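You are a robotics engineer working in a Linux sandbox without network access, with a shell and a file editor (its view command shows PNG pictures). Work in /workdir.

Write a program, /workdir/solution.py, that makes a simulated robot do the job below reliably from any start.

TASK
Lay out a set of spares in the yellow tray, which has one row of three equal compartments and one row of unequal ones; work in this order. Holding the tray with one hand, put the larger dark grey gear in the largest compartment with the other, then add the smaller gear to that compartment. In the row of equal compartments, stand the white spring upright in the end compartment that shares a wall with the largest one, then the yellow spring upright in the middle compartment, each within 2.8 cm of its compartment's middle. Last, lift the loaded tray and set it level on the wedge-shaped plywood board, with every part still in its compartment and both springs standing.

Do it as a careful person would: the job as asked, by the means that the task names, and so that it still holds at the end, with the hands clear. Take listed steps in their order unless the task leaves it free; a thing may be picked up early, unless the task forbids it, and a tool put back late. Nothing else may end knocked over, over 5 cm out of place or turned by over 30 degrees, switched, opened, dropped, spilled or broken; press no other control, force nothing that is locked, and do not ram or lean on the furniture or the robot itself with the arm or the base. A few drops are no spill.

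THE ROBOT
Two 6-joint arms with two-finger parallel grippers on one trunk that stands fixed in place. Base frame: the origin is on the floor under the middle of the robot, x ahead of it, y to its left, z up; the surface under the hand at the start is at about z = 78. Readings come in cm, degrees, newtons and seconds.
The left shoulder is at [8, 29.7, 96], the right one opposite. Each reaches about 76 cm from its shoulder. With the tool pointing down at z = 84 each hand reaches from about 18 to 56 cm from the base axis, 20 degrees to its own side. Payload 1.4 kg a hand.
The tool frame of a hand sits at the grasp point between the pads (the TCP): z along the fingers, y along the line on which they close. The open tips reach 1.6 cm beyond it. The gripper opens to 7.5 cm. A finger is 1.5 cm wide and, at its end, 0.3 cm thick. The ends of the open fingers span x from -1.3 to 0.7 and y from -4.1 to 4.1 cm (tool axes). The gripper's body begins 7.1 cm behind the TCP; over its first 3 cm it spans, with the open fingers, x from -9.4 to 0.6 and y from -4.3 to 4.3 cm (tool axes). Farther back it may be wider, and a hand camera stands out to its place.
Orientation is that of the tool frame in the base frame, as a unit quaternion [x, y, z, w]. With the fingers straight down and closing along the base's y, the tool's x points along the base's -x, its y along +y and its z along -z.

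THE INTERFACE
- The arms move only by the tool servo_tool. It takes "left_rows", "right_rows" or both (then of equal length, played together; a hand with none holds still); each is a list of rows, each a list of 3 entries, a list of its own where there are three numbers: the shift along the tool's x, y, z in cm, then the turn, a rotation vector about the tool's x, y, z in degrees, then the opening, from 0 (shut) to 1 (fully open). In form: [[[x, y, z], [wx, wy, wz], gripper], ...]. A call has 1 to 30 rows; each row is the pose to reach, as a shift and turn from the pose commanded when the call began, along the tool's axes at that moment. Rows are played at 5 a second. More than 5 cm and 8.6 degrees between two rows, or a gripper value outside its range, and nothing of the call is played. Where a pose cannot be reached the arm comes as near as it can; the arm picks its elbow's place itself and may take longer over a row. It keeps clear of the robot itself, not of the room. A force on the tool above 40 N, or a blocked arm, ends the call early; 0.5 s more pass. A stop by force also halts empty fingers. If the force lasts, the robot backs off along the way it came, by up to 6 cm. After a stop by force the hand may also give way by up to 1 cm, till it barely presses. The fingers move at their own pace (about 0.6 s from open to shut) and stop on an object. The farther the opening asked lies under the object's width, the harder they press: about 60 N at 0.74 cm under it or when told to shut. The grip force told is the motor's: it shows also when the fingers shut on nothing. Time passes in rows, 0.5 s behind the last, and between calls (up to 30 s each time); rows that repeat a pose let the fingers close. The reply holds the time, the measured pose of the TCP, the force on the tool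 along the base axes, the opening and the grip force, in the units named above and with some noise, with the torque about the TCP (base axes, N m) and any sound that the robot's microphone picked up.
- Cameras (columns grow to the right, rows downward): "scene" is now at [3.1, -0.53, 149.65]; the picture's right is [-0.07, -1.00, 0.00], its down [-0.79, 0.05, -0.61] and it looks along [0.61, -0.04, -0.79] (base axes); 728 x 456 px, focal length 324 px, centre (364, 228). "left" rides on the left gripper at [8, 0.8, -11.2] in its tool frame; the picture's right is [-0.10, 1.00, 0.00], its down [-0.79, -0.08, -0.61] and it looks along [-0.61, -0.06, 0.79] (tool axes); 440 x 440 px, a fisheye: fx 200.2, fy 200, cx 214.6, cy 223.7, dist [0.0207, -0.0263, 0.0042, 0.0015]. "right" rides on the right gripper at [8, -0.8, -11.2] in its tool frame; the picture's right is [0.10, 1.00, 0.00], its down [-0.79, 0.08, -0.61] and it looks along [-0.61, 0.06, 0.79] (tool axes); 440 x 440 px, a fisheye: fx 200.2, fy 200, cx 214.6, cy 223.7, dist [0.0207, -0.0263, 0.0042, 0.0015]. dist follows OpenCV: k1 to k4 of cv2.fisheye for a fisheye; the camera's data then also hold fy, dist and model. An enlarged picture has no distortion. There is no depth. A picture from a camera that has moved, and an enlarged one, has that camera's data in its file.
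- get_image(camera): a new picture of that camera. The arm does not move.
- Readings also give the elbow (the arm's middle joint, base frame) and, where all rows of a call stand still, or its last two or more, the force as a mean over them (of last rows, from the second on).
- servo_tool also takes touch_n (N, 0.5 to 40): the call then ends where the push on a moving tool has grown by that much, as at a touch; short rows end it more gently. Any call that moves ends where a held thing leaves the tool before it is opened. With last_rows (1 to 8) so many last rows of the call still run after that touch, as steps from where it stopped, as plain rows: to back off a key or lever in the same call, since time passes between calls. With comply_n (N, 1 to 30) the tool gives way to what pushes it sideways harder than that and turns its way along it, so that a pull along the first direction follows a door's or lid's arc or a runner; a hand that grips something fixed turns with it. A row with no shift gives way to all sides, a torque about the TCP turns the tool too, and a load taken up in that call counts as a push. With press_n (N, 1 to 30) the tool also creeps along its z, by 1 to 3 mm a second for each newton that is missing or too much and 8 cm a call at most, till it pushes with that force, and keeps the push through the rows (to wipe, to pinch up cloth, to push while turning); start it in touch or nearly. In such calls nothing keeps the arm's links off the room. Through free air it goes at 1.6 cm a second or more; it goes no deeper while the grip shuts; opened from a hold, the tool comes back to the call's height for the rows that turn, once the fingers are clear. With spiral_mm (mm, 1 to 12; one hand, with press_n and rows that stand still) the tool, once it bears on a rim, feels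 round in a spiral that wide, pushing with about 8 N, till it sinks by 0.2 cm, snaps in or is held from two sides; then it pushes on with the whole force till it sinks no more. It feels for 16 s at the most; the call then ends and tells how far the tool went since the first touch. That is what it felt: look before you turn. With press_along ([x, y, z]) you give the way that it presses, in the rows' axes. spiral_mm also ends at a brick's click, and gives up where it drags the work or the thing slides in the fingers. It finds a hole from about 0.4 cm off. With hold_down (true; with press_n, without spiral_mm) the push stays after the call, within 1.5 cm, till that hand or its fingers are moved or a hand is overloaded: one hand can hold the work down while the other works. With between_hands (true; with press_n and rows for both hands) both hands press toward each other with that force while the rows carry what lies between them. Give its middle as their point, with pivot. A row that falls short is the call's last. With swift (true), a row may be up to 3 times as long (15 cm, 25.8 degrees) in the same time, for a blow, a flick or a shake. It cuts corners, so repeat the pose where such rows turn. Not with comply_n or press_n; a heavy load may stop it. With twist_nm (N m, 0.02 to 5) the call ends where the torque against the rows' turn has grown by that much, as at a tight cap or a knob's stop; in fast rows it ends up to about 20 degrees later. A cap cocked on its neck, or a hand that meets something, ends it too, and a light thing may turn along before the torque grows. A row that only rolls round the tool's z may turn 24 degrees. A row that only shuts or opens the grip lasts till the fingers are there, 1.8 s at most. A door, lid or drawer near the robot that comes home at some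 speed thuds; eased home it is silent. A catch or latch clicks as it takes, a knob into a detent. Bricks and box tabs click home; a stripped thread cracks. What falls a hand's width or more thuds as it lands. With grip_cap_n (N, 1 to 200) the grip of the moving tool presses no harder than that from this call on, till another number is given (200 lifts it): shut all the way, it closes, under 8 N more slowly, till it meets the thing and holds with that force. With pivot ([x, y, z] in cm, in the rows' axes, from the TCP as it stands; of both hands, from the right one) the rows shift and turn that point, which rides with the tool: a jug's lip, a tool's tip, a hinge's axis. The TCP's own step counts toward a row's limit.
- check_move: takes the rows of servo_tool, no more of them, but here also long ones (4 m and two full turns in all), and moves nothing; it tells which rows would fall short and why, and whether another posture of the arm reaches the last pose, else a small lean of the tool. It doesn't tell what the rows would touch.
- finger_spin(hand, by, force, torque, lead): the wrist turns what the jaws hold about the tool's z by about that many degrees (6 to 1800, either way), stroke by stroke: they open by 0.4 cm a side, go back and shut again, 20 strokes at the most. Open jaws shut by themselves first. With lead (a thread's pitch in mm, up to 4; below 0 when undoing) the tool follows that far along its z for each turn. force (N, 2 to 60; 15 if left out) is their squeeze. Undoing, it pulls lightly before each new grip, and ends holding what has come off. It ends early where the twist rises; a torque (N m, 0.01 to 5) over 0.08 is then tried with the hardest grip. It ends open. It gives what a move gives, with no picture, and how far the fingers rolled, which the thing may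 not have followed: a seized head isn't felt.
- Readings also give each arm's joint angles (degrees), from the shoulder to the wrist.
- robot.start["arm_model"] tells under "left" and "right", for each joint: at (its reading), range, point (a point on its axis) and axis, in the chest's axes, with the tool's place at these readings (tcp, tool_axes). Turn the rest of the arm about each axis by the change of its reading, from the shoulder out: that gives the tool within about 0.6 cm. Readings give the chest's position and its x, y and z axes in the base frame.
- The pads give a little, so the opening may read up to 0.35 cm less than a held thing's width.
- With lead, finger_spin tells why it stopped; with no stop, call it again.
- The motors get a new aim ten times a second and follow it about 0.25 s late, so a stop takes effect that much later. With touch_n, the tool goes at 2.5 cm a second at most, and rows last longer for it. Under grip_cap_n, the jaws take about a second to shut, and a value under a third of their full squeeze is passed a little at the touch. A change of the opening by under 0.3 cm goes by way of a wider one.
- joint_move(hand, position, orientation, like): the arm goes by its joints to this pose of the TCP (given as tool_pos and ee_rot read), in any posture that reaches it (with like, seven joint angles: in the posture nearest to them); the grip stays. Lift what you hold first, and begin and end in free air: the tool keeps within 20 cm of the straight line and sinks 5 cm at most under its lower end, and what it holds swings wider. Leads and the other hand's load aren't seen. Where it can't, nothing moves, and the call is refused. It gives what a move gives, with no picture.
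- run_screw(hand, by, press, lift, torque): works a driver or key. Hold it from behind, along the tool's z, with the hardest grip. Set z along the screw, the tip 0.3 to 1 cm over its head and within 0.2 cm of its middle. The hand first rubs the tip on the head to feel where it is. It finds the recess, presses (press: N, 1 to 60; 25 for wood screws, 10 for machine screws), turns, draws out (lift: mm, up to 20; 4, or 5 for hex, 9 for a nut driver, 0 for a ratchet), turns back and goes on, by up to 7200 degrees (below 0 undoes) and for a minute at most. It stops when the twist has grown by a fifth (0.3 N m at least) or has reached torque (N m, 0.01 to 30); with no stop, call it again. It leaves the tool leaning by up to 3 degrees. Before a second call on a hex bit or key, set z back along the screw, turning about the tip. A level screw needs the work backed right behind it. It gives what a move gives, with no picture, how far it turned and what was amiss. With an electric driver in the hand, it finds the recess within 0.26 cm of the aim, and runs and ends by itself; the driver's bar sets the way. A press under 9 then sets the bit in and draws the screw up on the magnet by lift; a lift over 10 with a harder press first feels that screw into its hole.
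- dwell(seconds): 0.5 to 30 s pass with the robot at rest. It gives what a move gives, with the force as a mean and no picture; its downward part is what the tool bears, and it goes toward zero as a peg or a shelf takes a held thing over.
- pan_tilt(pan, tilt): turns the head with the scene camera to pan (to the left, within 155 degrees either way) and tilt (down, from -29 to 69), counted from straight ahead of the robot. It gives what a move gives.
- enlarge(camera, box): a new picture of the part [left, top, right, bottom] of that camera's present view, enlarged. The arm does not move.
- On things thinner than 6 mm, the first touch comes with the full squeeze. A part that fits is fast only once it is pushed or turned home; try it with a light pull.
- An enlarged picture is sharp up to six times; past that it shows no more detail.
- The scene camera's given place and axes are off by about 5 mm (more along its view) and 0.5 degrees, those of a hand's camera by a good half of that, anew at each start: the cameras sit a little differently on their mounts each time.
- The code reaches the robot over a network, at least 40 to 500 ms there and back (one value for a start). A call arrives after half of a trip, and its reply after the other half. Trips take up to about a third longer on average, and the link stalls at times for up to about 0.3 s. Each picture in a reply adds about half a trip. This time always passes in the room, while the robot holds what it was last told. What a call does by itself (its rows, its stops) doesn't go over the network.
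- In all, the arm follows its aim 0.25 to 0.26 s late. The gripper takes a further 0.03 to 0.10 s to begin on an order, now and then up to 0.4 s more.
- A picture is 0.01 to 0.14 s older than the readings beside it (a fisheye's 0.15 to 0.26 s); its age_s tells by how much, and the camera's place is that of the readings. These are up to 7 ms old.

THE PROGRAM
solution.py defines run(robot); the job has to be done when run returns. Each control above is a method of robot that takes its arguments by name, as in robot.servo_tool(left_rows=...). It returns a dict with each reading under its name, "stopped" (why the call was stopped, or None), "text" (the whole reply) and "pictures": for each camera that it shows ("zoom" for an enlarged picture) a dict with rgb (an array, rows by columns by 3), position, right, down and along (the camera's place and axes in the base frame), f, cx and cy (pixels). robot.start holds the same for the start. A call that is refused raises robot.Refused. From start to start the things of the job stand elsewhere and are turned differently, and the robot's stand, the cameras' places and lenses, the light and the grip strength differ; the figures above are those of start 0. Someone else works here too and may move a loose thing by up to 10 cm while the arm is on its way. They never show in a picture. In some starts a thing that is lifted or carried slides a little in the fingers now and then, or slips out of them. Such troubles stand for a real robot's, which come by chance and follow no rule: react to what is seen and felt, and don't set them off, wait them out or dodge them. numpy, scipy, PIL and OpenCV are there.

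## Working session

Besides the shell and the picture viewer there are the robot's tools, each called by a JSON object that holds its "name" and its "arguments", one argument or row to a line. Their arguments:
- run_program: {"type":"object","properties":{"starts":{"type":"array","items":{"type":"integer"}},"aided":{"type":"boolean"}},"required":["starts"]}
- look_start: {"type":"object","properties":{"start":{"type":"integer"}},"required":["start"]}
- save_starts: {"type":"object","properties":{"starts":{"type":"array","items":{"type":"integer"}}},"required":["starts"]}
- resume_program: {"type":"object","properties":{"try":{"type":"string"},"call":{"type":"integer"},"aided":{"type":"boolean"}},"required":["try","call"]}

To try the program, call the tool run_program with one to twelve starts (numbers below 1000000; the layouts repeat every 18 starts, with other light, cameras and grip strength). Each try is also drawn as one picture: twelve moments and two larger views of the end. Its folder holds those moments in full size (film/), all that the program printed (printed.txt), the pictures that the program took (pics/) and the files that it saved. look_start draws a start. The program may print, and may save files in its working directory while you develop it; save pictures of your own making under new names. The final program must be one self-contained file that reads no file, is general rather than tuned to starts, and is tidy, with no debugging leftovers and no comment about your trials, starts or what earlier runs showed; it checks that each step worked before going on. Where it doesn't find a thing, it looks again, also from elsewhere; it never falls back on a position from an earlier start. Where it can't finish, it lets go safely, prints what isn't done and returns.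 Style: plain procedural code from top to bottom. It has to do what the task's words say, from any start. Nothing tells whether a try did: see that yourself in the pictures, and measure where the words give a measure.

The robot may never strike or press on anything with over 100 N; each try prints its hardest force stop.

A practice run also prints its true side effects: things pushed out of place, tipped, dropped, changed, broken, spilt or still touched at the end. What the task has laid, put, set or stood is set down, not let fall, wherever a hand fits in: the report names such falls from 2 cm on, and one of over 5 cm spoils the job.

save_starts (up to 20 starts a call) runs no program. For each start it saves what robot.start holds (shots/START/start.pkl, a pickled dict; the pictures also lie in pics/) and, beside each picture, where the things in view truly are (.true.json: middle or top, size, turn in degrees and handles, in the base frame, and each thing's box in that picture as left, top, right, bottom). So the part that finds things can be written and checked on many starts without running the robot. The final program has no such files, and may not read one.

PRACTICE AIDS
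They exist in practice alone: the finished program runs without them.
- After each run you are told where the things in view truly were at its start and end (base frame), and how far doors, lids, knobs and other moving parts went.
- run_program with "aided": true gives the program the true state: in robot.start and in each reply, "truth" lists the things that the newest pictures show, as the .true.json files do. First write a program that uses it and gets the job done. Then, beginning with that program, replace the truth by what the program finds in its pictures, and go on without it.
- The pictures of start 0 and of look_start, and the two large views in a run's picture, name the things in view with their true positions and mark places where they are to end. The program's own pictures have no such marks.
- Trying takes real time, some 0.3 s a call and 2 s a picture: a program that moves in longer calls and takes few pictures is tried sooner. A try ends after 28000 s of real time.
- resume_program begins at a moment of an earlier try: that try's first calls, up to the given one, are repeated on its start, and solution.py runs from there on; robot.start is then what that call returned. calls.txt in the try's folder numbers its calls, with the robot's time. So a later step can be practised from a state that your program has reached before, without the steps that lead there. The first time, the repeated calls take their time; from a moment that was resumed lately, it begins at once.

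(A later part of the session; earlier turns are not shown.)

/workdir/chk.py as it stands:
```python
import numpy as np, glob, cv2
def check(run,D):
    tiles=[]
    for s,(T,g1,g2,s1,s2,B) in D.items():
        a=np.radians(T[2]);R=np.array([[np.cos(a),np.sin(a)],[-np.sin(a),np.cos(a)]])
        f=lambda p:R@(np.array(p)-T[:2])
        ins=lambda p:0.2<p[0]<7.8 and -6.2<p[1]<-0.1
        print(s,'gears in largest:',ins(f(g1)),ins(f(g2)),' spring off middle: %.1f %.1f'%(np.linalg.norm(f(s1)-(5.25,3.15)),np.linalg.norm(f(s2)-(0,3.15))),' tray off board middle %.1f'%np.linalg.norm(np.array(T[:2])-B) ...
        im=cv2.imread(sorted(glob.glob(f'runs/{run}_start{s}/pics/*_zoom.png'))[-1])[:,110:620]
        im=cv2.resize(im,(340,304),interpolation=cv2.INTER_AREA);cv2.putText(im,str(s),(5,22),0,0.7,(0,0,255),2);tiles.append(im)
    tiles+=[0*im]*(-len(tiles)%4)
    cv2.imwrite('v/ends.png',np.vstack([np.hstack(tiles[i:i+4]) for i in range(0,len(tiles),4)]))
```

View /workdir/v/a.png

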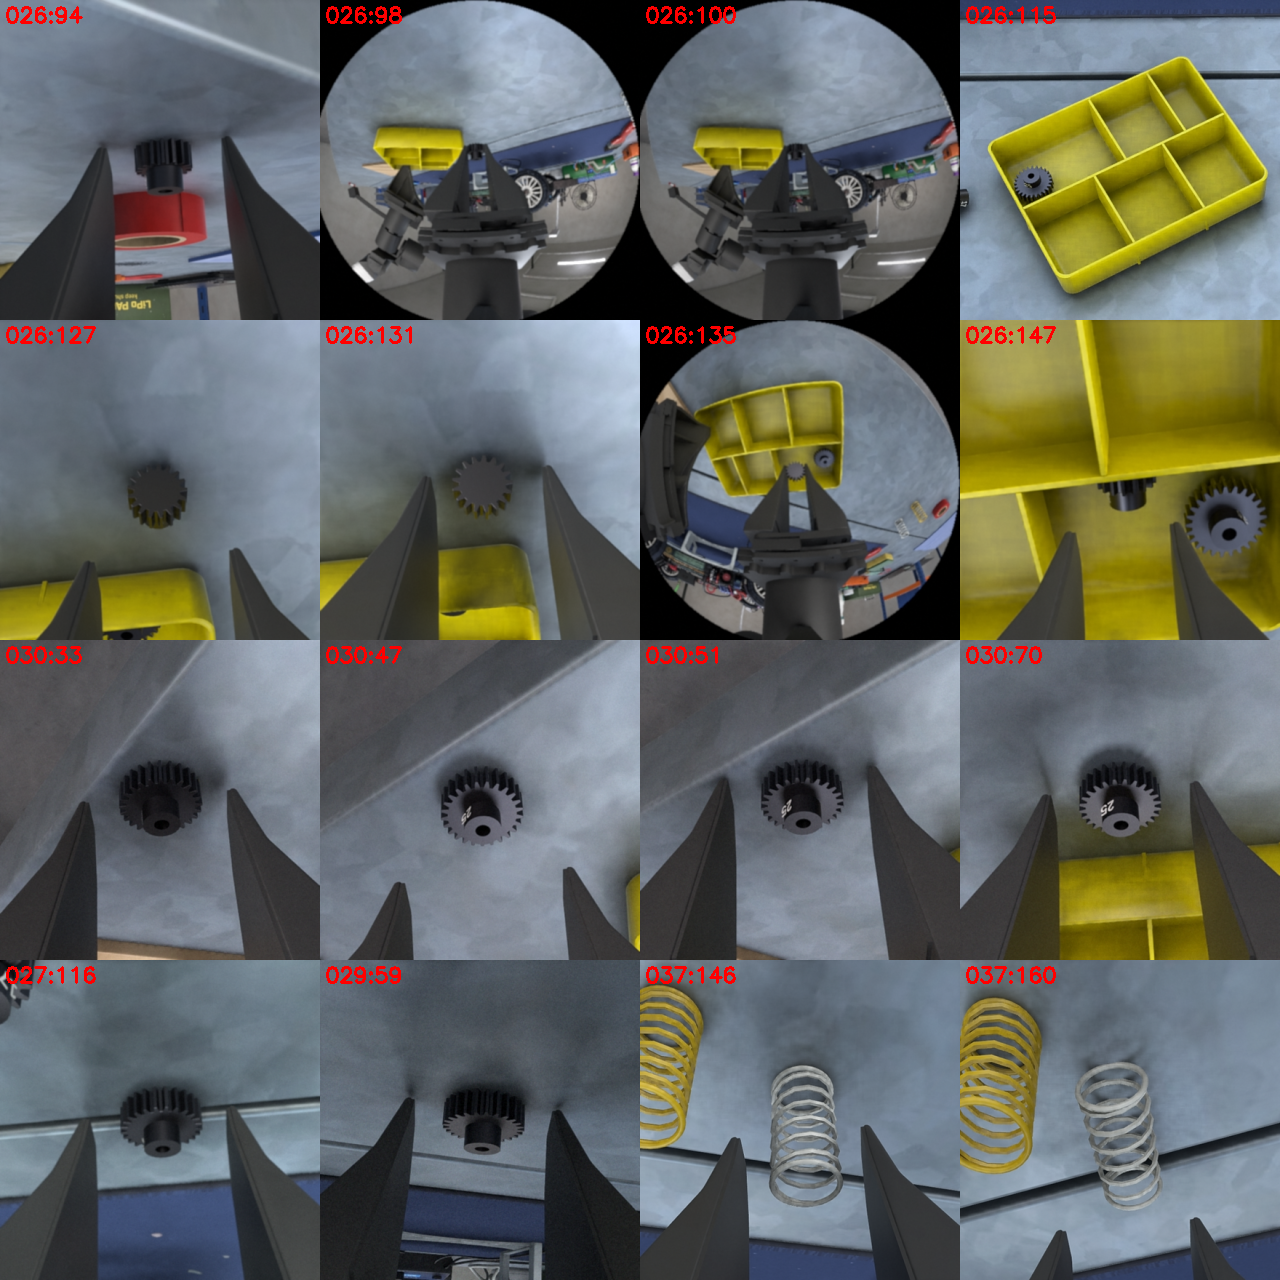

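```bash
cd /workdir && cat > solution.py <<'E'
def run(robot):
    s=robot.start
    h='left' if s['left_finger_force']>s['right_finger_force'] else 'right'
    print(h,s[h+'_gripper_width'],s[h+'_finger_force'],s[h+'_ft_force'])
    robot.enlarge(camera=h,box=[170,150,260,240])
E
```

```text
(no output)
```

{"name": "resume_program", "arguments": {
  "try": "057_start700030",
  "call": 34,
  "aided": true
}}

```text
start 700030: the program ran to its end; ended at 76 s after 1 calls; force stops 0; side effects: pinion is still touched; picture: runs/058_start700030/film.png
truly, at the start (base frame, cm): pinion gear middle [34.6, 0.8, 78.7], turned -52.0 degrees; parts tray middle [49.5, 8.8, 79.5], turned 70.0 degrees; parts tray large compartment top [53.9, 11.3, 78.2], turned 70.0 degrees; pinion gear middle [56.0, 52.2, 78.7], turned -161.0 degrees; shock spring middle [44.3, 33.4, 80.2], turned 63.0 degrees; parts tray top [49.5, 8.8, 78.4], turned 70.0 degrees; shock spring middle [38.2, 33.5, 80.2], turned -30.0 degrees; plywood offcut middle [50.4, -12.9, 78.4], turned -70.0 degrees; insulating tape middle [46.0, 57.8, 78.9], turned -90.0 degrees
truly, at the end (base frame, cm): pinion gear middle [34.5, 0.7, 78.7], turned -52.0 degrees; parts tray middle [49.5, 8.8, 79.5], turned 70.0 degrees; pinion gear middle [56.0, 52.2, 78.7], turned -161.0 degrees; shock spring middle [44.3, 33.4, 80.2], turned 63.0 degrees; parts tray top [49.5, 8.8, 78.4], turned 70.0 degrees; shock spring middle [38.2, 33.5, 80.2], turned -30.0 degrees; plywood offcut middle [50.4, -12.9, 78.4], turned -70.0 degrees; marker pen middle [42.0, -83.0, 78.9], turned -70.0 degrees; rear left wheel nut middle [75.0, -12.6, 88.0], turned -90.0 degrees
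truly, parts that move: front left steering knuckle turns from -18 (shut) to 18 (open) degrees: 0 at the start, 0 to 0 on the way, 0 at the end; front left body pad turns from -12 (shut) to 12 (open) degrees: -0 at the start, -0 to -0 on the way, -0 at the end; motor fan rotor turns from 0 (shut) to 360 (open) degrees: 0 at the start, 0 to 0 on the way, 0 at the end; rear left body pad turns from -12 (shut) to 12 (open) degrees: -0 at the start, -0 to -0 on the way, -0 at the end
left 2.55 16.6 [-0.4, -0.1, 0.9]
```

{"name": "resume_program", "arguments": {
  "try": "057_start700029",
  "call": 60,
  "aided": true
}}

```text
start 700029: the program ran to its end; ended at 107 s after 1 calls; force stops 0; side effects: pinion is still touched; picture: runs/059_start700029/film.png
truly, at the start (base frame, cm): pinion gear middle [63.2, -12.6, 78.7], turned 128.0 degrees; parts tray middle [57.3, 7.1, 79.5], turned 154.0 degrees; parts tray large compartment top [55.2, 11.7, 78.2], turned 154.0 degrees; pinion gear middle [57.8, 22.7, 78.7], turned 109.0 degrees; shock spring middle [53.8, 32.3, 80.2], turned 122.0 degrees; parts tray top [57.3, 7.1, 78.4], turned 154.0 degrees; shock spring middle [43.7, 10.6, 80.2], turned -140.0 degrees; plywood offcut middle [55.5, -27.7, 78.4], turned 119.0 degrees; insulating tape middle [56.0, 39.4, 78.9], turned -90.0 degrees
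truly, at the end (base frame, cm): pinion gear middle [63.2, -12.6, 78.8], turned 128.0 degrees; parts tray middle [53.5, -0.1, 79.5], turned 140.0 degrees; parts tray large compartment top [52.6, 4.8, 78.2], turned 140.0 degrees; pinion gear middle [57.8, 22.7, 78.7], turned 109.0 degrees; shock spring middle [53.8, 32.3, 80.2], turned 122.0 degrees; parts tray top [53.5, -0.1, 78.4], turned 140.0 degrees; shock spring middle [43.7, 10.6, 80.2], turned -140.0 degrees; plywood offcut middle [55.5, -27.7, 78.4], turned 119.0 degrees; rear left wheel nut middle [85.0, -22.6, 88.0], turned -90.0 degrees; rear left wheel middle [87.2, -22.6, 88.0], turned -90.0 degrees; rear left tyre warmer middle [87.2, -22.6, 87.9], turned -90.0 degrees; pit mat middle [95.1, -7.0, 78.1], turned -90.0 degrees; front left wheel nut middle [85.0, 10.4, 88.0], turned -90.0 degrees; battery pack middle [95.4, -12.0, 86.7], turned -90.0 degrees; motor fan rotor middle [92.9, 0.0, 87.6], turned to 0.0 degrees (shut 0.0, open 360.0); left battery strap middle [95.4, -11.5, 88.1], turned to -0.0 degrees (shut 0.0, open 100.0)
truly, parts that move: front left steering knuckle turns from -18 (shut) to 18 (open) degrees: 0 at the start, 0 to 0 on the way, 0 at the end; motor fan rotor turns from 0 (shut) to 360 (open) degrees: 0 at the start, 0 to 0 on the way, 0 at the end; left battery strap turns from 0 (shut) to 100 (open) degrees: -0 at the start, -0 to -0 on the way, -0 at the end
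right 2.6 16.4 [-4.2, -1.6, 2.3]
```

```bash
cd /workdir && cp solution_057.py.bak solution.py && md5sum solution.py && python3 - <<'E'
import cv2,glob,numpy as np
ims=[cv2.imread(sorted(glob.glob(f'runs/{r}_start*/pics/*zoom.png'))[-1]) for r in('058','059')]
cv2.imwrite('v/a.png',np.hstack([cv2.resize(i,(440,440)) for i in ims]))
E
```

```text
0a3d77b9465a5be73e383823c50583ec  solution.py
```

View /workdir/v/a.png

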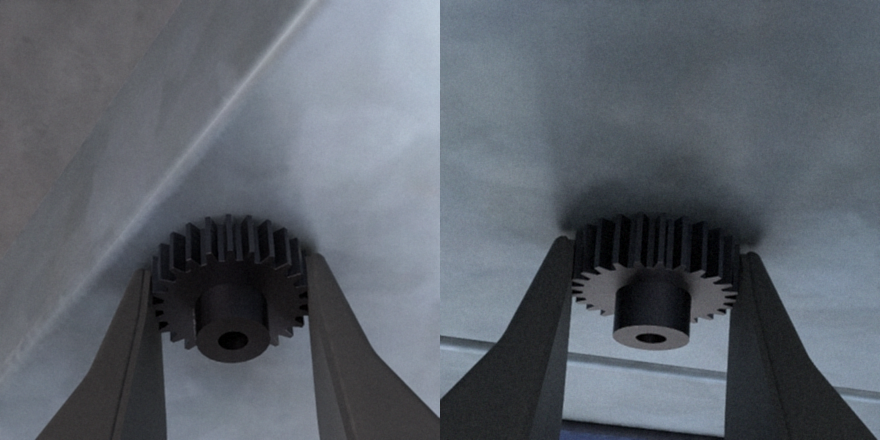

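{"name": "run_program", "arguments": {
  "starts": [700038,700039,700040,700041,700042,700043,700044,700045,700046,700047,700048,700049]
}}

```text
start 700038: the program ran to its end; ended at 390 s after 194 calls; force stops 0; side effects: none; picture: runs/060_start700038/film.png
truly, at the start (base frame, cm): pinion gear middle [34.6, 7.9, 78.7], turned 13.0 degrees; parts tray middle [54.1, 19.7, 79.5], turned -151.0 degrees; parts tray large compartment top [49.1, 20.6, 78.2], turned -151.0 degrees; pinion gear middle [56.3, 34.3, 78.7], turned -122.0 degrees; shock spring middle [50.5, 37.4, 80.2], turned 88.0 degrees; parts tray top [54.1, 19.7, 78.4], turned -151.0 degrees; shock spring middle [40.5, 41.3, 80.2], turned -156.0 degrees; plywood offcut middle [41.5, -21.8, 78.4], turned 19.0 degrees; insulating tape middle [46.0, 49.7, 78.9], turned -90.0 degrees; hex driver middle [75.3, -42.0, 79.2], turned -2.0 degrees; hex driver middle [75.0, -45.2, 79.2], turned 1.0 degrees; rear left wheel nut middle [75.0, -17.6, 88.0], turned -90.0 degrees; hex driver middle [74.7, -48.4, 79.2], turned 4.0 degrees; rear left wheel middle [77.2, -17.6, 88.0], turned -90.0 degrees; rear left tyre warmer middle [77.2, -17.6, 87.9], turned -90.0 degrees; rear left body pad middle [80.0, -23.4, 95.5], turned to -0.0 degrees (shut -12.0, open 12.0)
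truly, at the end (base frame, cm): pinion gear middle [38.4, -15.8, 79.9], turned 25.0 degrees; parts tray middle [41.9, -21.7, 80.3], turned 150.0 degrees; parts tray large compartment top [40.1, -17.0, 79.0], turned 150.0 degrees; pinion gear middle [42.5, -17.6, 79.9], turned -127.0 degrees; shock spring middle [36.4, -22.0, 81.4], turned 63.0 degrees; parts tray top [41.9, -21.7, 79.2], turned 150.0 degrees; shock spring middle [40.3, -24.6, 81.4], turned 151.0 degrees; plywood offcut middle [41.5, -21.8, 78.4], turned 19.0 degrees; insulating tape middle [46.0, 49.7, 78.9], turned -90.0 degrees; marker pen middle [42.0, -88.0, 78.9], turned -70.0 degrees
truly, parts that move: rear left body pad turns from -12 (shut) to 12 (open) degrees: -0 at the start, -0 to -0 on the way, -0 at the end; front left steering knuckle turns from -18 (shut) to 18 (open) degrees: 0 at the start, 0 to 0 on the way, 0 at the end; motor fan rotor turns from 0 (shut) to 360 (open) degrees: 0 at the start, 0 to 0 on the way, 0 at the end; front left wheel hub turns from 0 (shut) to 360 (open) degrees: -0 at the start, -0 to -0 on the way, -0 at the end; rear left wheel hub turns from 0 (shut) to 360 (open) degrees: 0 at the start, 0 to 0 on the way, 0 at the end; front left body pad turns from -12 (shut) to 12 (open) degrees: -0 at the start, -0 to -0 on the way, -0 at the end
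Done: the loaded tray stands on the board.

start 700039: the program ran to its end; ended at 366 s after 219 calls; force stops 0; side effects: none; picture: runs/060_start700039/film.png
truly, at the start (base frame, cm): pinion gear middle [45.9, -19.6, 78.7], turned -100.0 degrees; parts tray middle [59.6, -15.0, 79.5], turned 65.0 degrees; parts tray large compartment top [64.1, -12.8, 78.2], turned 65.0 degrees; pinion gear middle [49.3, 12.0, 78.7], turned -85.0 degrees; shock spring middle [49.6, 3.0, 80.2], turned 51.0 degrees; parts tray top [59.6, -15.0, 78.4], turned 65.0 degrees; shock spring middle [43.3, -0.3, 80.2], turned 172.0 degrees; plywood offcut middle [52.0, -48.1, 78.4], turned 74.0 degrees; insulating tape middle [51.0, 26.5, 78.9], turned -90.0 degrees
truly, at the end (base frame, cm): pinion gear middle [56.3, -48.9, 79.9], turned -127.0 degrees; parts tray middle [52.0, -47.3, 80.3], turned 30.0 degrees; parts tray large compartment top [56.9, -48.1, 79.0], turned 30.0 degrees; pinion gear middle [58.0, -47.5, 80.3], turned 147.0 degrees; shock spring middle [55.0, -42.0, 81.4], turned -84.0 degrees; parts tray top [52.0, -47.3, 79.2], turned 30.0 degrees; shock spring middle [50.3, -44.5, 81.4], turned 79.0 degrees; plywood offcut middle [52.0, -48.1, 78.4], turned 74.0 degrees
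truly, parts that move: front left steering knuckle turns from -18 (shut) to 18 (open) degrees: 0 at the start, 0 to 0 on the way, 0 at the end; rear left body pad turns from -12 (shut) to 12 (open) degrees: -0 at the start, -0 to -0 on the way, -0 at the end; left battery strap turns from 0 (shut) to 100 (open) degrees: -0 at the start, -0 to -0 on the way, -0 at the end; motor fan rotor turns from 0 (shut) to 360 (open) degrees: 0 at the start, 0 to 0 on the way, 0 at the end; rear left wheel hub turns from 0 (shut) to 360 (open) degrees: 0 at the start, 0 to 0 on the way, 0 at the end; front left wheel hub turns from 0 (shut) to 360 (open) degrees: -0 at the start, -0 to -0 on the way, -0 at the end
Done: the loaded tray stands on the board.

start 700040: the program ran to its end; ended at 479 s after 263 calls; force stops 0; side effects: none; picture: runs/060_start700040/film.png
truly, at the start (base frame, cm): pinion gear middle [58.9, -23.9, 78.7], turned 107.0 degrees; parts tray middle [48.9, -10.6, 79.5], turned -9.0 degrees; parts tray large compartment top [52.3, -14.4, 78.2], turned -9.0 degrees; pinion gear middle [64.4, 7.8, 78.7], turned -131.0 degrees; shock spring middle [59.9, 16.1, 80.2], turned -77.0 degrees; parts tray top [48.9, -10.6, 78.4], turned -9.0 degrees; shock spring middle [43.3, 6.8, 80.2], turned -152.0 degrees; plywood offcut middle [56.6, -43.1, 78.4], turned 3.0 degrees; insulating tape middle [51.0, 21.9, 78.9], turned -90.0 degrees
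truly, at the end (base frame, cm): pinion gear middle [59.2, -48.4, 79.9], turned -60.0 degrees; parts tray middle [56.9, -42.7, 80.3], turned -40.0 degrees; parts tray large compartment top [57.9, -47.7, 79.0], turned -40.0 degrees; pinion gear middle [55.3, -46.5, 79.9], turned 56.0 degrees; shock spring middle [62.7, -43.5, 81.4], turned 98.0 degrees; parts tray top [56.9, -42.7, 79.2], turned -40.0 degrees; shock spring middle [58.9, -40.3, 81.4], turned 40.0 degrees; plywood offcut middle [56.6, -43.1, 78.4], turned 3.0 degrees
truly, parts that move: front left steering knuckle turns from -18 (shut) to 18 (open) degrees: 0 at the start, 0 to 0 on the way, 0 at the end; rear left wheel hub turns from 0 (shut) to 360 (open) degrees: 0 at the start, 0 to 0 on the way, 0 at the end; motor fan rotor turns from 0 (shut) to 360 (open) degrees: 0 at the start, 0 to 0 on the way, 0 at the end; rear left body pad turns from -12 (shut) to 12 (open) degrees: -0 at the start, -0 to -0 on the way, -0 at the end; left battery strap turns from 0 (shut) to 100 (open) degrees: -0 at the start, -0 to -0 on the way, -0 at the end; front left wheel hub turns from 0 (shut) to 360 (open) degrees: -0 at the start, -0 to -0 on the way, -0 at the end; front left body pad turns from -12 (shut) to 12 (open) degrees: -0 at the start, -0 to -0 on the way, -0 at the end
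Looking again, as the larger gear has slipped out.
Looking again, as the larger gear is not where it should be.
Done: the loaded tray stands on the board.

start 700041: the program ran to its end; ended at 401 s after 239 calls; force stops 0; side effects: none; picture: runs/060_start700041/film.png
truly, at the start (base frame, cm): pinion gear middle [49.8, -26.7, 78.7], turned -73.0 degrees; parts tray middle [53.7, -9.1, 79.5], turned -117.0 degrees; parts tray large compartment top [49.1, -11.1, 78.2], turned -117.0 degrees; pinion gear middle [59.8, 11.5, 78.7], turned 72.0 degrees; shock spring middle [56.8, 20.8, 80.2], turned 149.0 degrees; parts tray top [53.7, -9.1, 78.4], turned -117.0 degrees; shock spring middle [52.8, 13.3, 80.2], turned 124.0 degrees; plywood offcut middle [55.9, -45.8, 78.4], turned 155.0 degrees; insulating tape middle [51.0, 30.6, 78.9], turned -90.0 degrees
truly, at the end (base frame, cm): pinion gear middle [58.1, -40.0, 79.9], turned -113.0 degrees; parts tray middle [55.3, -45.3, 80.3], turned 90.0 degrees; parts tray large compartment top [58.5, -41.4, 79.0], turned 90.0 degrees; pinion gear middle [58.3, -43.8, 79.9], turned -8.0 degrees; shock spring middle [51.8, -40.4, 81.4], turned 63.0 degrees; parts tray top [55.3, -45.3, 79.2], turned 90.0 degrees; shock spring middle [52.0, -45.6, 81.4], turned 5.0 degrees; plywood offcut middle [55.9, -45.8, 78.4], turned 155.0 degrees; marker pen middle [47.0, -83.0, 78.9], turned -70.0 degrees
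truly, parts that move: rear left body pad turns from -12 (shut) to 12 (open) degrees: -0 at the start, -0 to -0 on the way, -0 at the end; rear left wheel hub turns from 0 (shut) to 360 (open) degrees: 0 at the start, 0 to 0 on the way, 0 at the end; front left steering knuckle turns from -18 (shut) to 18 (open) degrees: 0 at the start, 0 to 0 on the way, 0 at the end; left battery strap turns from 0 (shut) to 100 (open) degrees: -0 at the start, -0 to -0 on the way, -0 at the end; motor fan rotor turns from 0 (shut) to 360 (open) degrees: 0 at the start, 0 to 0 on the way, 0 at the end; front left body pad turns from -12 (shut) to 12 (open) degrees: -0 at the start, -0 to -0 on the way, -0 at the end; front left wheel hub turns from 0 (shut) to 360 (open) degrees: -0 at the start, -0 to -0 on the way, -0 at the end
Done: the loaded tray stands on the board.

start 700042: the program ran to its end; ended at 406 s after 247 calls; force stops 0; side effects: none; picture: runs/060_start700042/film.png
truly, at the start (base frame, cm): pinion gear middle [39.4, -0.5, 78.7], turned -77.0 degrees; parts tray middle [45.8, 14.6, 79.5], turned 52.0 degrees; parts tray large compartment top [50.7, 15.7, 78.2], turned 52.0 degrees; pinion gear middle [44.9, 38.0, 78.7], turned 27.0 degrees; shock spring middle [60.8, 19.8, 80.2], turned -148.0 degrees; parts tray top [45.8, 14.6, 78.4], turned 52.0 degrees; shock spring middle [57.4, 32.4, 80.2], turned -112.0 degrees; plywood offcut middle [49.0, -24.1, 78.4], turned 152.0 degrees; insulating tape middle [51.0, 46.3, 78.9], turned -90.0 degrees
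truly, at the end (base frame, cm): pinion gear middle [52.8, -22.1, 79.9], turned 144.0 degrees; parts tray middle [48.7, -23.8, 80.3], turned 80.0 degrees; parts tray large compartment top [52.5, -20.5, 79.0], turned 80.0 degrees; pinion gear middle [50.7, -18.8, 79.9], turned -5.0 degrees; shock spring middle [46.3, -18.6, 81.4], turned 155.0 degrees; parts tray top [48.7, -23.8, 79.2], turned 80.0 degrees; shock spring middle [45.3, -23.5, 81.4], turned 154.0 degrees; plywood offcut middle [49.0, -24.1, 78.4], turned 152.0 degrees; insulating tape middle [51.0, 46.3, 78.9], turned -90.0 degrees
truly, parts that move: front left steering knuckle turns from -18 (shut) to 18 (open) degrees: 0 at the start, 0 to 0 on the way, 0 at the end; rear left body pad turns from -12 (shut) to 12 (open) degrees: -0 at the start, -0 to -0 on the way, -0 at the end; motor fan rotor turns from 0 (shut) to 360 (open) degrees: 0 at the start, 0 to 0 on the way, 0 at the end; front left body pad turns from -12 (shut) to 12 (open) degrees: -0 at the start, -0 to -0 on the way, -0 at the end; rear left wheel hub turns from 0 (shut) to 360 (open) degrees: 0 at the start, 0 to 0 on the way, 0 at the end; front left wheel hub turns from 0 (shut) to 360 (open) degrees: -0 at the start, -0 to -0 on the way, -0 at the end; left battery strap turns from 0 (shut) to 100 (open) degrees: -0 at the start, -0 to -0 on the way, -0 at the end
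Looking again, as the larger gear has slipped out.
Done: the loaded tray stands on the board.

start 700043: the program ran to its end; ended at 363 s after 217 calls; force stops 0; side effects: none; picture: runs/060_start700043/film.png
truly, at the start (base frame, cm): pinion gear middle [51.0, -15.0, 78.7], turned -90.0 degrees; parts tray middle [53.8, -2.5, 79.5], turned 22.0 degrees; parts tray large compartment top [58.6, -4.0, 78.2], turned 22.0 degrees; pinion gear middle [62.4, 36.0, 78.7], turned 128.0 degrees; shock spring middle [54.9, 13.2, 80.2], turned -54.0 degrees; parts tray top [53.8, -2.5, 78.4], turned 22.0 degrees; shock spring middle [46.8, 27.0, 80.2], turned 51.0 degrees; plywood offcut middle [58.0, -34.5, 78.4], turned 158.0 degrees; insulating tape middle [56.0, 35.3, 78.9], turned -90.0 degrees
truly, at the end (base frame, cm): pinion gear middle [59.8, -31.4, 79.9], turned -27.0 degrees; parts tray middle [57.4, -34.2, 80.3], turned 90.0 degrees; parts tray large compartment top [60.6, -30.3, 79.0], turned 90.0 degrees; pinion gear middle [60.2, -28.6, 79.9], turned 44.0 degrees; shock spring middle [54.1, -29.1, 81.4], turned -119.0 degrees; parts tray top [57.4, -34.2, 79.2], turned 90.0 degrees; shock spring middle [54.3, -34.5, 81.4], turned -11.0 degrees; plywood offcut middle [58.0, -34.5, 78.4], turned 158.0 degrees
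truly, parts that move: motor fan rotor turns from 0 (shut) to 360 (open) degrees: 0 at the start, 0 to 0 on the way, 0 at the end; rear left body pad turns from -12 (shut) to 12 (open) degrees: -0 at the start, -0 to -0 on the way, -0 at the end; left battery strap turns from 0 (shut) to 100 (open) degrees: -0 at the start, -0 to -0 on the way, -0 at the end; rear left wheel hub turns from 0 (shut) to 360 (open) degrees: 0 at the start, 0 to 0 on the way, 0 at the end; front left steering knuckle turns from -18 (shut) to 18 (open) degrees: 0 at the start, 0 to 0 on the way, 0 at the end; front left wheel hub turns from 0 (shut) to 360 (open) degrees: -0 at the start, -0 to -0 on the way, -0 at the end
Looking again, as the tray is not where it should be.
Done: the loaded tray stands on the board.

start 700044: the program ran to its end; ended at 397 s after 201 calls; force stops 0; side effects: none; picture: runs/060_start700044/film.png
truly, at the start (base frame, cm): pinion gear middle [37.8, 6.1, 78.7], turned -97.0 degrees; parts tray middle [45.3, 26.1, 79.5], turned 28.0 degrees; parts tray large compartment top [50.3, 25.1, 78.2], turned 28.0 degrees; pinion gear middle [38.2, 53.6, 78.7], turned 40.0 degrees; shock spring middle [55.6, 44.8, 80.2], turned 2.0 degrees; parts tray top [45.3, 26.1, 78.4], turned 28.0 degrees; shock spring middle [49.6, 44.3, 80.2], turned 171.0 degrees; plywood offcut middle [50.3, -13.4, 78.4], turned -154.0 degrees; insulating tape middle [46.0, 57.9, 78.9], turned -90.0 degrees; hex driver middle [75.3, -37.0, 79.2], turned -2.0 degrees; hex driver middle [75.0, -40.2, 79.2], turned 1.0 degrees; hex driver middle [74.7, -43.4, 79.2], turned 4.0 degrees; wheel wrench middle [71.0, -51.0, 79.3], turned -6.0 degrees; rear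 left wheel middle [77.2, -12.6, 88.0], turned -90.0 degrees; rear left tyre warmer middle [77.2, -12.6, 87.9], turned -90.0 degrees
truly, at the end (base frame, cm): pinion gear middle [49.7, -6.7, 79.9], turned -115.0 degrees; parts tray middle [49.9, -13.6, 80.3], turned 120.0 degrees; parts tray large compartment top [50.7, -8.7, 79.0], turned 120.0 degrees; pinion gear middle [52.0, -11.0, 79.9], turned -60.0 degrees; shock spring middle [44.5, -10.8, 81.4], turned -48.0 degrees; parts tray top [49.9, -13.6, 79.2], turned 120.0 degrees; shock spring middle [47.3, -15.3, 81.4], turned 105.0 degrees; plywood offcut middle [50.3, -13.4, 78.4], turned -154.0 degrees; insulating tape middle [46.0, 57.9, 78.9], turned -90.0 degrees; marker pen middle [42.0, -83.0, 78.9], turned -70.0 degrees
truly, parts that move: front left steering knuckle turns from -18 (shut) to 18 (open) degrees: 0 at the start, 0 to 0 on the way, 0 at the end; motor fan rotor turns from 0 (shut) to 360 (open) degrees: 0 at the start, 0 to 0 on the way, 0 at the end; front left body pad turns from -12 (shut) to 12 (open) degrees: -0 at the start, -0 to -0 on the way, -0 at the end; front left wheel hub turns from 0 (shut) to 360 (open) degrees: -0 at the start, -0 to -0 on the way, -0 at the end; rear left wheel hub turns from 0 (shut) to 360 (open) degrees: 0 at the start, 0 to 0 on the way, 0 at the end; rear left body pad turns from -12 (shut) to 12 (open) degrees: -0 at the start, -0 to -0 on the way, -0 at the end; left battery strap turns from 0 (shut) to 100 (open) degrees: -0 at the start, -0 to -0 on the way, -0 at the end
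Done: the loaded tray stands on the board.

start 700045: the program ran to its end; ended at 524 s after 273 calls; force stops 0; side effects: none; picture: runs/060_start700045/film.png
truly, at the start (base frame, cm): pinion gear middle [46.6, -2.3, 78.7], turned -65.0 degrees; parts tray middle [57.5, 0.9, 79.5], turned -80.0 degrees; parts tray large compartment top [55.0, -3.5, 78.2], turned -80.0 degrees; pinion gear middle [52.6, 23.3, 78.7], turned -171.0 degrees; shock spring middle [52.5, 34.5, 80.2], turned 178.0 degrees; parts tray top [57.5, 0.9, 78.4], turned -80.0 degrees; shock spring middle [49.7, 18.1, 80.2], turned -29.0 degrees; plywood offcut middle [42.7, -29.9, 78.4], turned -137.0 degrees; insulating tape middle [46.0, 42.3, 78.9], turned -90.0 degrees
truly, at the end (base frame, cm): pinion gear middle [39.0, -24.5, 79.9], turned 21.0 degrees; parts tray middle [42.1, -29.9, 80.3], turned 149.0 degrees; parts tray large compartment top [40.3, -25.2, 79.0], turned 149.0 degrees; pinion gear middle [42.8, -25.9, 79.9], turned -166.0 degrees; shock spring middle [36.0, -30.0, 81.4], turned 127.0 degrees; parts tray top [42.1, -29.9, 79.2], turned 149.0 degrees; shock spring middle [40.2, -32.6, 81.4], turned -61.0 degrees; plywood offcut middle [42.7, -29.9, 78.4], turned -137.0 degrees; insulating tape middle [46.0, 42.3, 78.9], turned -90.0 degrees; marker pen middle [42.0, -88.0, 78.9], turned -70.0 degrees
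truly, parts that move: rear left body pad turns from -12 (shut) to 12 (open) degrees: -0 at the start, -0 to -0 on the way, -0 at the end; front left steering knuckle turns from -18 (shut) to 18 (open) degrees: 0 at the start, 0 to 0 on the way, 0 at the end; motor fan rotor turns from 0 (shut) to 360 (open) degrees: 0 at the start, 0 to 0 on the way, 0 at the end; front left wheel hub turns from 0 (shut) to 360 (open) degrees: -0 at the start, -0 to -0 on the way, -0 at the end; rear left wheel hub turns from 0 (shut) to 360 (open) degrees: 0 at the start, 0 to 0 on the way, 0 at the end; front left body pad turns from -12 (shut) to 12 (open) degrees: -0 at the start, -0 to -0 on the way, -0 at the end
Looking again, as the tray is not where it should be.
Looking again, as the larger gear has slipped out.
Done: the loaded tray stands on the board.

start 700046: the program ran to its end; ended at 353 s after 209 calls; force stops 0; side effects: none; picture: runs/060_start700046/film.png
truly, at the start (base frame, cm): pinion gear middle [37.4, -0.7, 78.7], turned 151.0 degrees; parts tray middle [51.2, 10.2, 79.5], turned -153.0 degrees; parts tray large compartment top [46.3, 11.3, 78.2], turned -153.0 degrees; pinion gear middle [44.8, 27.1, 78.7], turned 115.0 degrees; shock spring middle [45.4, 31.5, 80.2], turned 16.0 degrees; parts tray top [51.2, 10.2, 78.4], turned -153.0 degrees; shock spring middle [39.4, 41.8, 80.2], turned -63.0 degrees; plywood offcut middle [43.3, -20.1, 78.4], turned -135.0 degrees; insulating tape middle [46.0, 47.2, 78.9], turned -90.0 degrees
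truly, at the end (base frame, cm): pinion gear middle [41.5, -14.1, 79.9], turned 160.0 degrees; parts tray middle [42.8, -20.6, 80.3], turned 130.0 degrees; parts tray large compartment top [42.8, -15.5, 79.0], turned 130.0 degrees; pinion gear middle [44.1, -17.4, 79.9], turned 34.0 degrees; shock spring middle [37.2, -18.7, 81.4], turned -20.0 degrees; parts tray top [42.8, -20.6, 79.2], turned 130.0 degrees; shock spring middle [40.2, -22.7, 81.4], turned -118.0 degrees; plywood offcut middle [43.3, -20.1, 78.4], turned -135.0 degrees; insulating tape middle [46.0, 47.2, 78.9], turned -90.0 degrees; marker pen middle [42.0, -88.0, 78.9], turned -70.0 degrees
truly, parts that move: front left steering knuckle turns from -18 (shut) to 18 (open) degrees: 0 at the start, 0 to 0 on the way, 0 at the end; rear left body pad turns from -12 (shut) to 12 (open) degrees: -0 at the start, -0 to -0 on the way, -0 at the end; motor fan rotor turns from 0 (shut) to 360 (open) degrees: 0 at the start, 0 to 0 on the way, 0 at the end; rear left wheel hub turns from 0 (shut) to 360 (open) degrees: 0 at the start, 0 to 0 on the way, 0 at the end; front left wheel hub turns from 0 (shut) to 360 (open) degrees: -0 at the start, -0 to -0 on the way, -0 at the end; front left body pad turns from -12 (shut) to 12 (open) degrees: -0 at the start, -0 to -0 on the way, -0 at the end; left battery strap turns from 0 (shut) to 100 (open) degrees: -0 at the start, -0 to -0 on the way, -0 at the end
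Done: the loaded tray stands on the board.

start 700047: the program ran to its end; ended at 341 s after 220 calls; force stops 0; side effects: none; picture: runs/060_start700047/film.png
truly, at the start (base frame, cm): pinion gear middle [63.2, -12.6, 78.7], turned 128.0 degrees; parts tray middle [57.3, 7.1, 79.5], turned 154.0 degrees; parts tray large compartment top [55.2, 11.7, 78.2], turned 154.0 degrees; pinion gear middle [57.8, 22.7, 78.7], turned 109.0 degrees; shock spring middle [53.8, 32.3, 80.2], turned 122.0 degrees; parts tray top [57.3, 7.1, 78.4], turned 154.0 degrees; shock spring middle [43.7, 10.6, 80.2], turned -140.0 degrees; plywood offcut middle [55.5, -27.7, 78.4], turned 119.0 degrees; insulating tape middle [56.0, 39.4, 78.9], turned -90.0 degrees
truly, at the end (base frame, cm): pinion gear middle [61.3, -24.5, 79.9], turned 63.0 degrees; parts tray middle [55.1, -27.2, 80.3], turned 50.0 degrees; parts tray large compartment top [60.1, -26.3, 79.0], turned 50.0 degrees; pinion gear middle [58.5, -27.9, 79.9], turned -16.0 degrees; shock spring middle [55.9, -21.3, 81.4], turned 0.0 degrees; parts tray top [55.1, -27.2, 79.2], turned 50.0 degrees; shock spring middle [52.6, -25.3, 81.4], turned 120.0 degrees; plywood offcut middle [55.5, -27.7, 78.4], turned 119.0 degrees
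truly, parts that move: front left wheel hub turns from 0 (shut) to 360 (open) degrees: -0 at the start, -0 to -0 on the way, -0 at the end; front left steering knuckle turns from -18 (shut) to 18 (open) degrees: 0 at the start, 0 to 0 on the way, 0 at the end; motor fan rotor turns from 0 (shut) to 360 (open) degrees: 0 at the start, 0 to 0 on the way, 0 at the end; left battery strap turns from 0 (shut) to 100 (open) degrees: -0 at the start, -0 to -0 on the way, -0 at the end; rear left body pad turns from -12 (shut) to 12 (open) degrees: -0 at the start, -0 to -0 on the way, -0 at the end; front left body pad turns from -12 (shut) to 12 (open) degrees: -0 at the start, -0 to -0 on the way, -0 at the end; rear left wheel hub turns from 0 (shut) to 360 (open) degrees: 0 at the start, 0 to 0 on the way, 0 at the end
Done: the loaded tray stands on the board.

start 700048: the program ran to its end; ended at 334 s after 192 calls; force stops 0; side effects: none; picture: runs/060_start700048/film.png
truly, at the start (base frame, cm): pinion gear middle [34.6, 0.8, 78.7], turned -52.0 degrees; parts tray middle [49.5, 8.8, 79.5], turned 70.0 degrees; parts tray large compartment top [53.9, 11.3, 78.2], turned 70.0 degrees; pinion gear middle [56.0, 52.2, 78.7], turned -161.0 degrees; shock spring middle [44.3, 33.4, 80.2], turned 63.0 degrees; parts tray top [49.5, 8.8, 78.4], turned 70.0 degrees; shock spring middle [38.2, 33.5, 80.2], turned -30.0 degrees; plywood offcut middle [50.4, -12.9, 78.4], turned -70.0 degrees; insulating tape middle [46.0, 57.8, 78.9], turned -90.0 degrees
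truly, at the end (base frame, cm): pinion gear middle [55.2, -12.6, 79.9], turned -100.0 degrees; parts tray middle [50.7, -13.3, 80.3], turned 60.0 degrees; parts tray large compartment top [55.4, -11.5, 79.0], turned 60.0 degrees; pinion gear middle [55.0, -9.9, 79.9], turned 138.0 degrees; shock spring middle [50.7, -7.1, 81.4], turned 95.0 degrees; parts tray top [50.7, -13.3, 79.2], turned 60.0 degrees; shock spring middle [47.7, -11.7, 81.4], turned -139.0 degrees; plywood offcut middle [50.4, -12.9, 78.4], turned -70.0 degrees; insulating tape middle [46.0, 57.8, 78.9], turned -90.0 degrees; marker pen middle [42.0, -83.0, 78.9], turned -70.0 degrees
truly, parts that move: front left steering knuckle turns from -18 (shut) to 18 (open) degrees: 0 at the start, 0 to 0 on the way, 0 at the end; motor fan rotor turns from 0 (shut) to 360 (open) degrees: 0 at the start, 0 to 0 on the way, 0 at the end; rear left body pad turns from -12 (shut) to 12 (open) degrees: -0 at the start, -0 to -0 on the way, -0 at the end; front left wheel hub turns from 0 (shut) to 360 (open) degrees: -0 at the start, -0 to -0 on the way, -0 at the end; front left body pad turns from -12 (shut) to 12 (open) degrees: -0 at the start, -0 to -0 on the way, -0 at the end; rear left wheel hub turns from 0 (shut) to 360 (open) degrees: 0 at the start, 0 to 0 on the way, 0 at the end
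Looking again, as the larger gear is not where it should be.
Done: the loaded tray stands on the board.

start 700049: the program ran to its end; ended at 446 s after 251 calls; force stops 0; side effects: none; picture: runs/060_start700049/film.png
truly, at the start (base frame, cm): pinion gear middle [39.7, -4.1, 78.7], turned -92.0 degrees; parts tray middle [59.0, 5.0, 79.5], turned -46.0 degrees; parts tray large compartment top [59.4, 0.0, 78.2], turned -46.0 degrees; pinion gear middle [57.9, 20.7, 78.7], turned -25.0 degrees; shock spring middle [54.7, 32.4, 80.2], turned 20.0 degrees; parts tray top [59.0, 5.0, 78.4], turned -46.0 degrees; shock spring middle [53.1, 28.2, 80.2], turned -140.0 degrees; plywood offcut middle [49.6, -28.0, 78.4], turned -119.0 degrees; insulating tape middle [51.0, 42.4, 78.9], turned -90.0 degrees
truly, at the end (base frame, cm): pinion gear middle [43.6, -24.3, 79.9], turned -56.0 degrees; parts tray middle [48.9, -28.4, 80.3], turned 170.0 degrees; parts tray large compartment top [45.6, -24.5, 79.0], turned 170.0 degrees; pinion gear middle [48.0, -25.0, 79.9], turned -25.0 degrees; shock spring middle [43.2, -30.5, 81.4], turned 5.0 degrees; parts tray top [48.9, -28.4, 79.2], turned 170.0 degrees; shock spring middle [48.3, -31.6, 81.4], turned -134.0 degrees; plywood offcut middle [49.6, -28.0, 78.4], turned -119.0 degrees
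truly, parts that move: front left wheel hub turns from 0 (shut) to 360 (open) degrees: -0 at the start, -0 to -0 on the way, -0 at the end; front left steering knuckle turns from -18 (shut) to 18 (open) degrees: 0 at the start, 0 to 0 on the way, 0 at the end; motor fan rotor turns from 0 (shut) to 360 (open) degrees: 0 at the start, 0 to 0 on the way, 0 at the end; front left body pad turns from -12 (shut) to 12 (open) degrees: -0 at the start, -0 to -0 on the way, -0 at the end; rear left wheel hub turns from 0 (shut) to 360 (open) degrees: 0 at the start, 0 to 0 on the way, 0 at the end; left battery strap turns from 0 (shut) to 100 (open) degrees: -0 at the start, -0 to -0 on the way, -0 at the end; rear left body pad turns from -12 (shut) to 12 (open) degrees: -0 at the start, -0 to -0 on the way, -0 at the end
Done: the loaded tray stands on the board.
```

```bash
cd /workdir && cat > chk060.py <<'E'
from chk import check
check('060',{
700038:((41.9,-21.7,150),(38.4,-15.8),(42.5,-17.6),(36.4,-22.0),(40.3,-24.6),(41.5,-21.8)),
700039:((52.0,-47.3,30),(56.3,-48.9),(58.0,-47.5),(55.0,-42.0),(50.3,-44.5),(52.0,-48.1)),
700040:((56.9,-42.7,-40),(59.2,-48.4),(55.3,-46.5),(62.7,-43.5),(58.9,-40.3),(56.6,-43.1)),
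700041:((55.3,-45.3,90),(58.1,-40.0),(58.3,-43.8),(51.8,-40.4),(52.0,-45.6),(55.9,-45.8)),
700042:((48.7,-23.8,80),(52.8,-22.1),(50.7,-18.8),(46.3,-18.6),(45.3,-23.5),(49.0,-24.1)),
700043:((57.4,-34.2,90),(59.8,-31.4),(60.2,-28.6),(54.1,-29.1),(54.3,-34.5),(58.0,-34.5)),
700044:((49.9,-13.6,120),(49.7,-6.7),(52.0,-11.0),(44.5,-10.8),(47.3,-15.3),(50.3,-13.4)),
700045:((42.1,-29.9,149),(39.0,-24.5),(42.8,-25.9),(36.0,-30.0),(40.2,-32.6),(42.7,-29.9)),
700046:((42.8,-20.6,130),(41.5,-14.1),(44.1,-17.4),(37.2,-18.7),(40.2,-22.7),(43.3,-20.1)),
700047:((55.1,-27.2,50),(61.3,-24.5),(58.5,-27.9),(55.9,-21.3),(52.6,-25.3),(55.5,-27.7)),
700048:((50.7,-13.3,60),(55.2,-12.6),(55.0,-9.9),(50.7,-7.1),(47.7,-11.7),(50.4,-12.9)),
700049:((48.9,-28.4,170),(43.6,-24.3),(48.0,-25.0),(43.2,-30.5),(48.3,-31.6),(49.6,-28.0))})
E
python3 chk060.py; md5sum solution.py runs/060_start700049/solution.py runs/057_start700026/solution.py
```

```text
700038 gears in largest: True True  spring off middle: 0.7 0.2  tray off board middle 0.4
700039 gears in largest: True True  spring off middle: 0.1 0.1  tray off board middle 0.8
700040 gears in largest: True True  spring off middle: 0.3 0.0  tray off board middle 0.5
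700041 gears in largest: True True  spring off middle: 0.5 0.3  tray off board middle 0.8
700042 gears in largest: True True  spring off middle: 0.6 0.4  tray off board middle 0.4
700043 gears in largest: True True  spring off middle: 0.2 0.3  tray off board middle 0.7
700044 gears in largest: True True  spring off middle: 0.2 0.2  tray off board middle 0.4
700045 gears in largest: True True  spring off middle: 0.1 0.3  tray off board middle 0.6
700046 gears in largest: True True  spring off middle: 0.2 0.2  tray off board middle 0.7
700047 gears in largest: True True  spring off middle: 0.2 0.2  tray off board middle 0.6
700048 gears in largest: True True  spring off middle: 0.1 0.3  tray off board middle 0.5
700049 gears in largest: True True  spring off middle: 0.1 0.1  tray off board middle 0.8
0a3d77b9465a5be73e383823c50583ec  solution.py
0a3d77b9465a5be73e383823c50583ec  runs/060_start700049/solution.py
0a3d77b9465a5be73e383823c50583ec  runs/057_start700026/solution.py
```

View /workdir/v/ends.png

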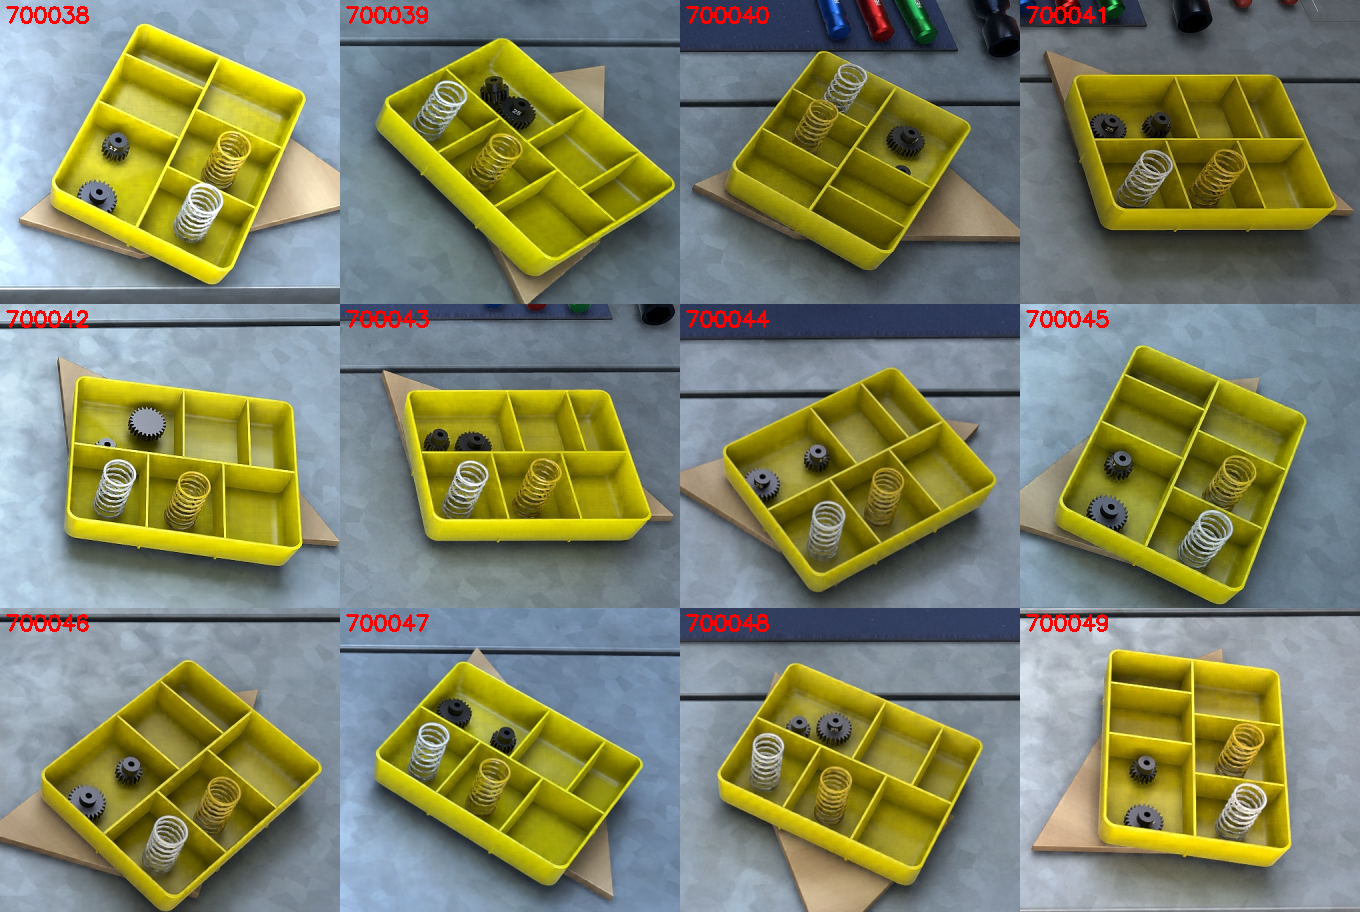

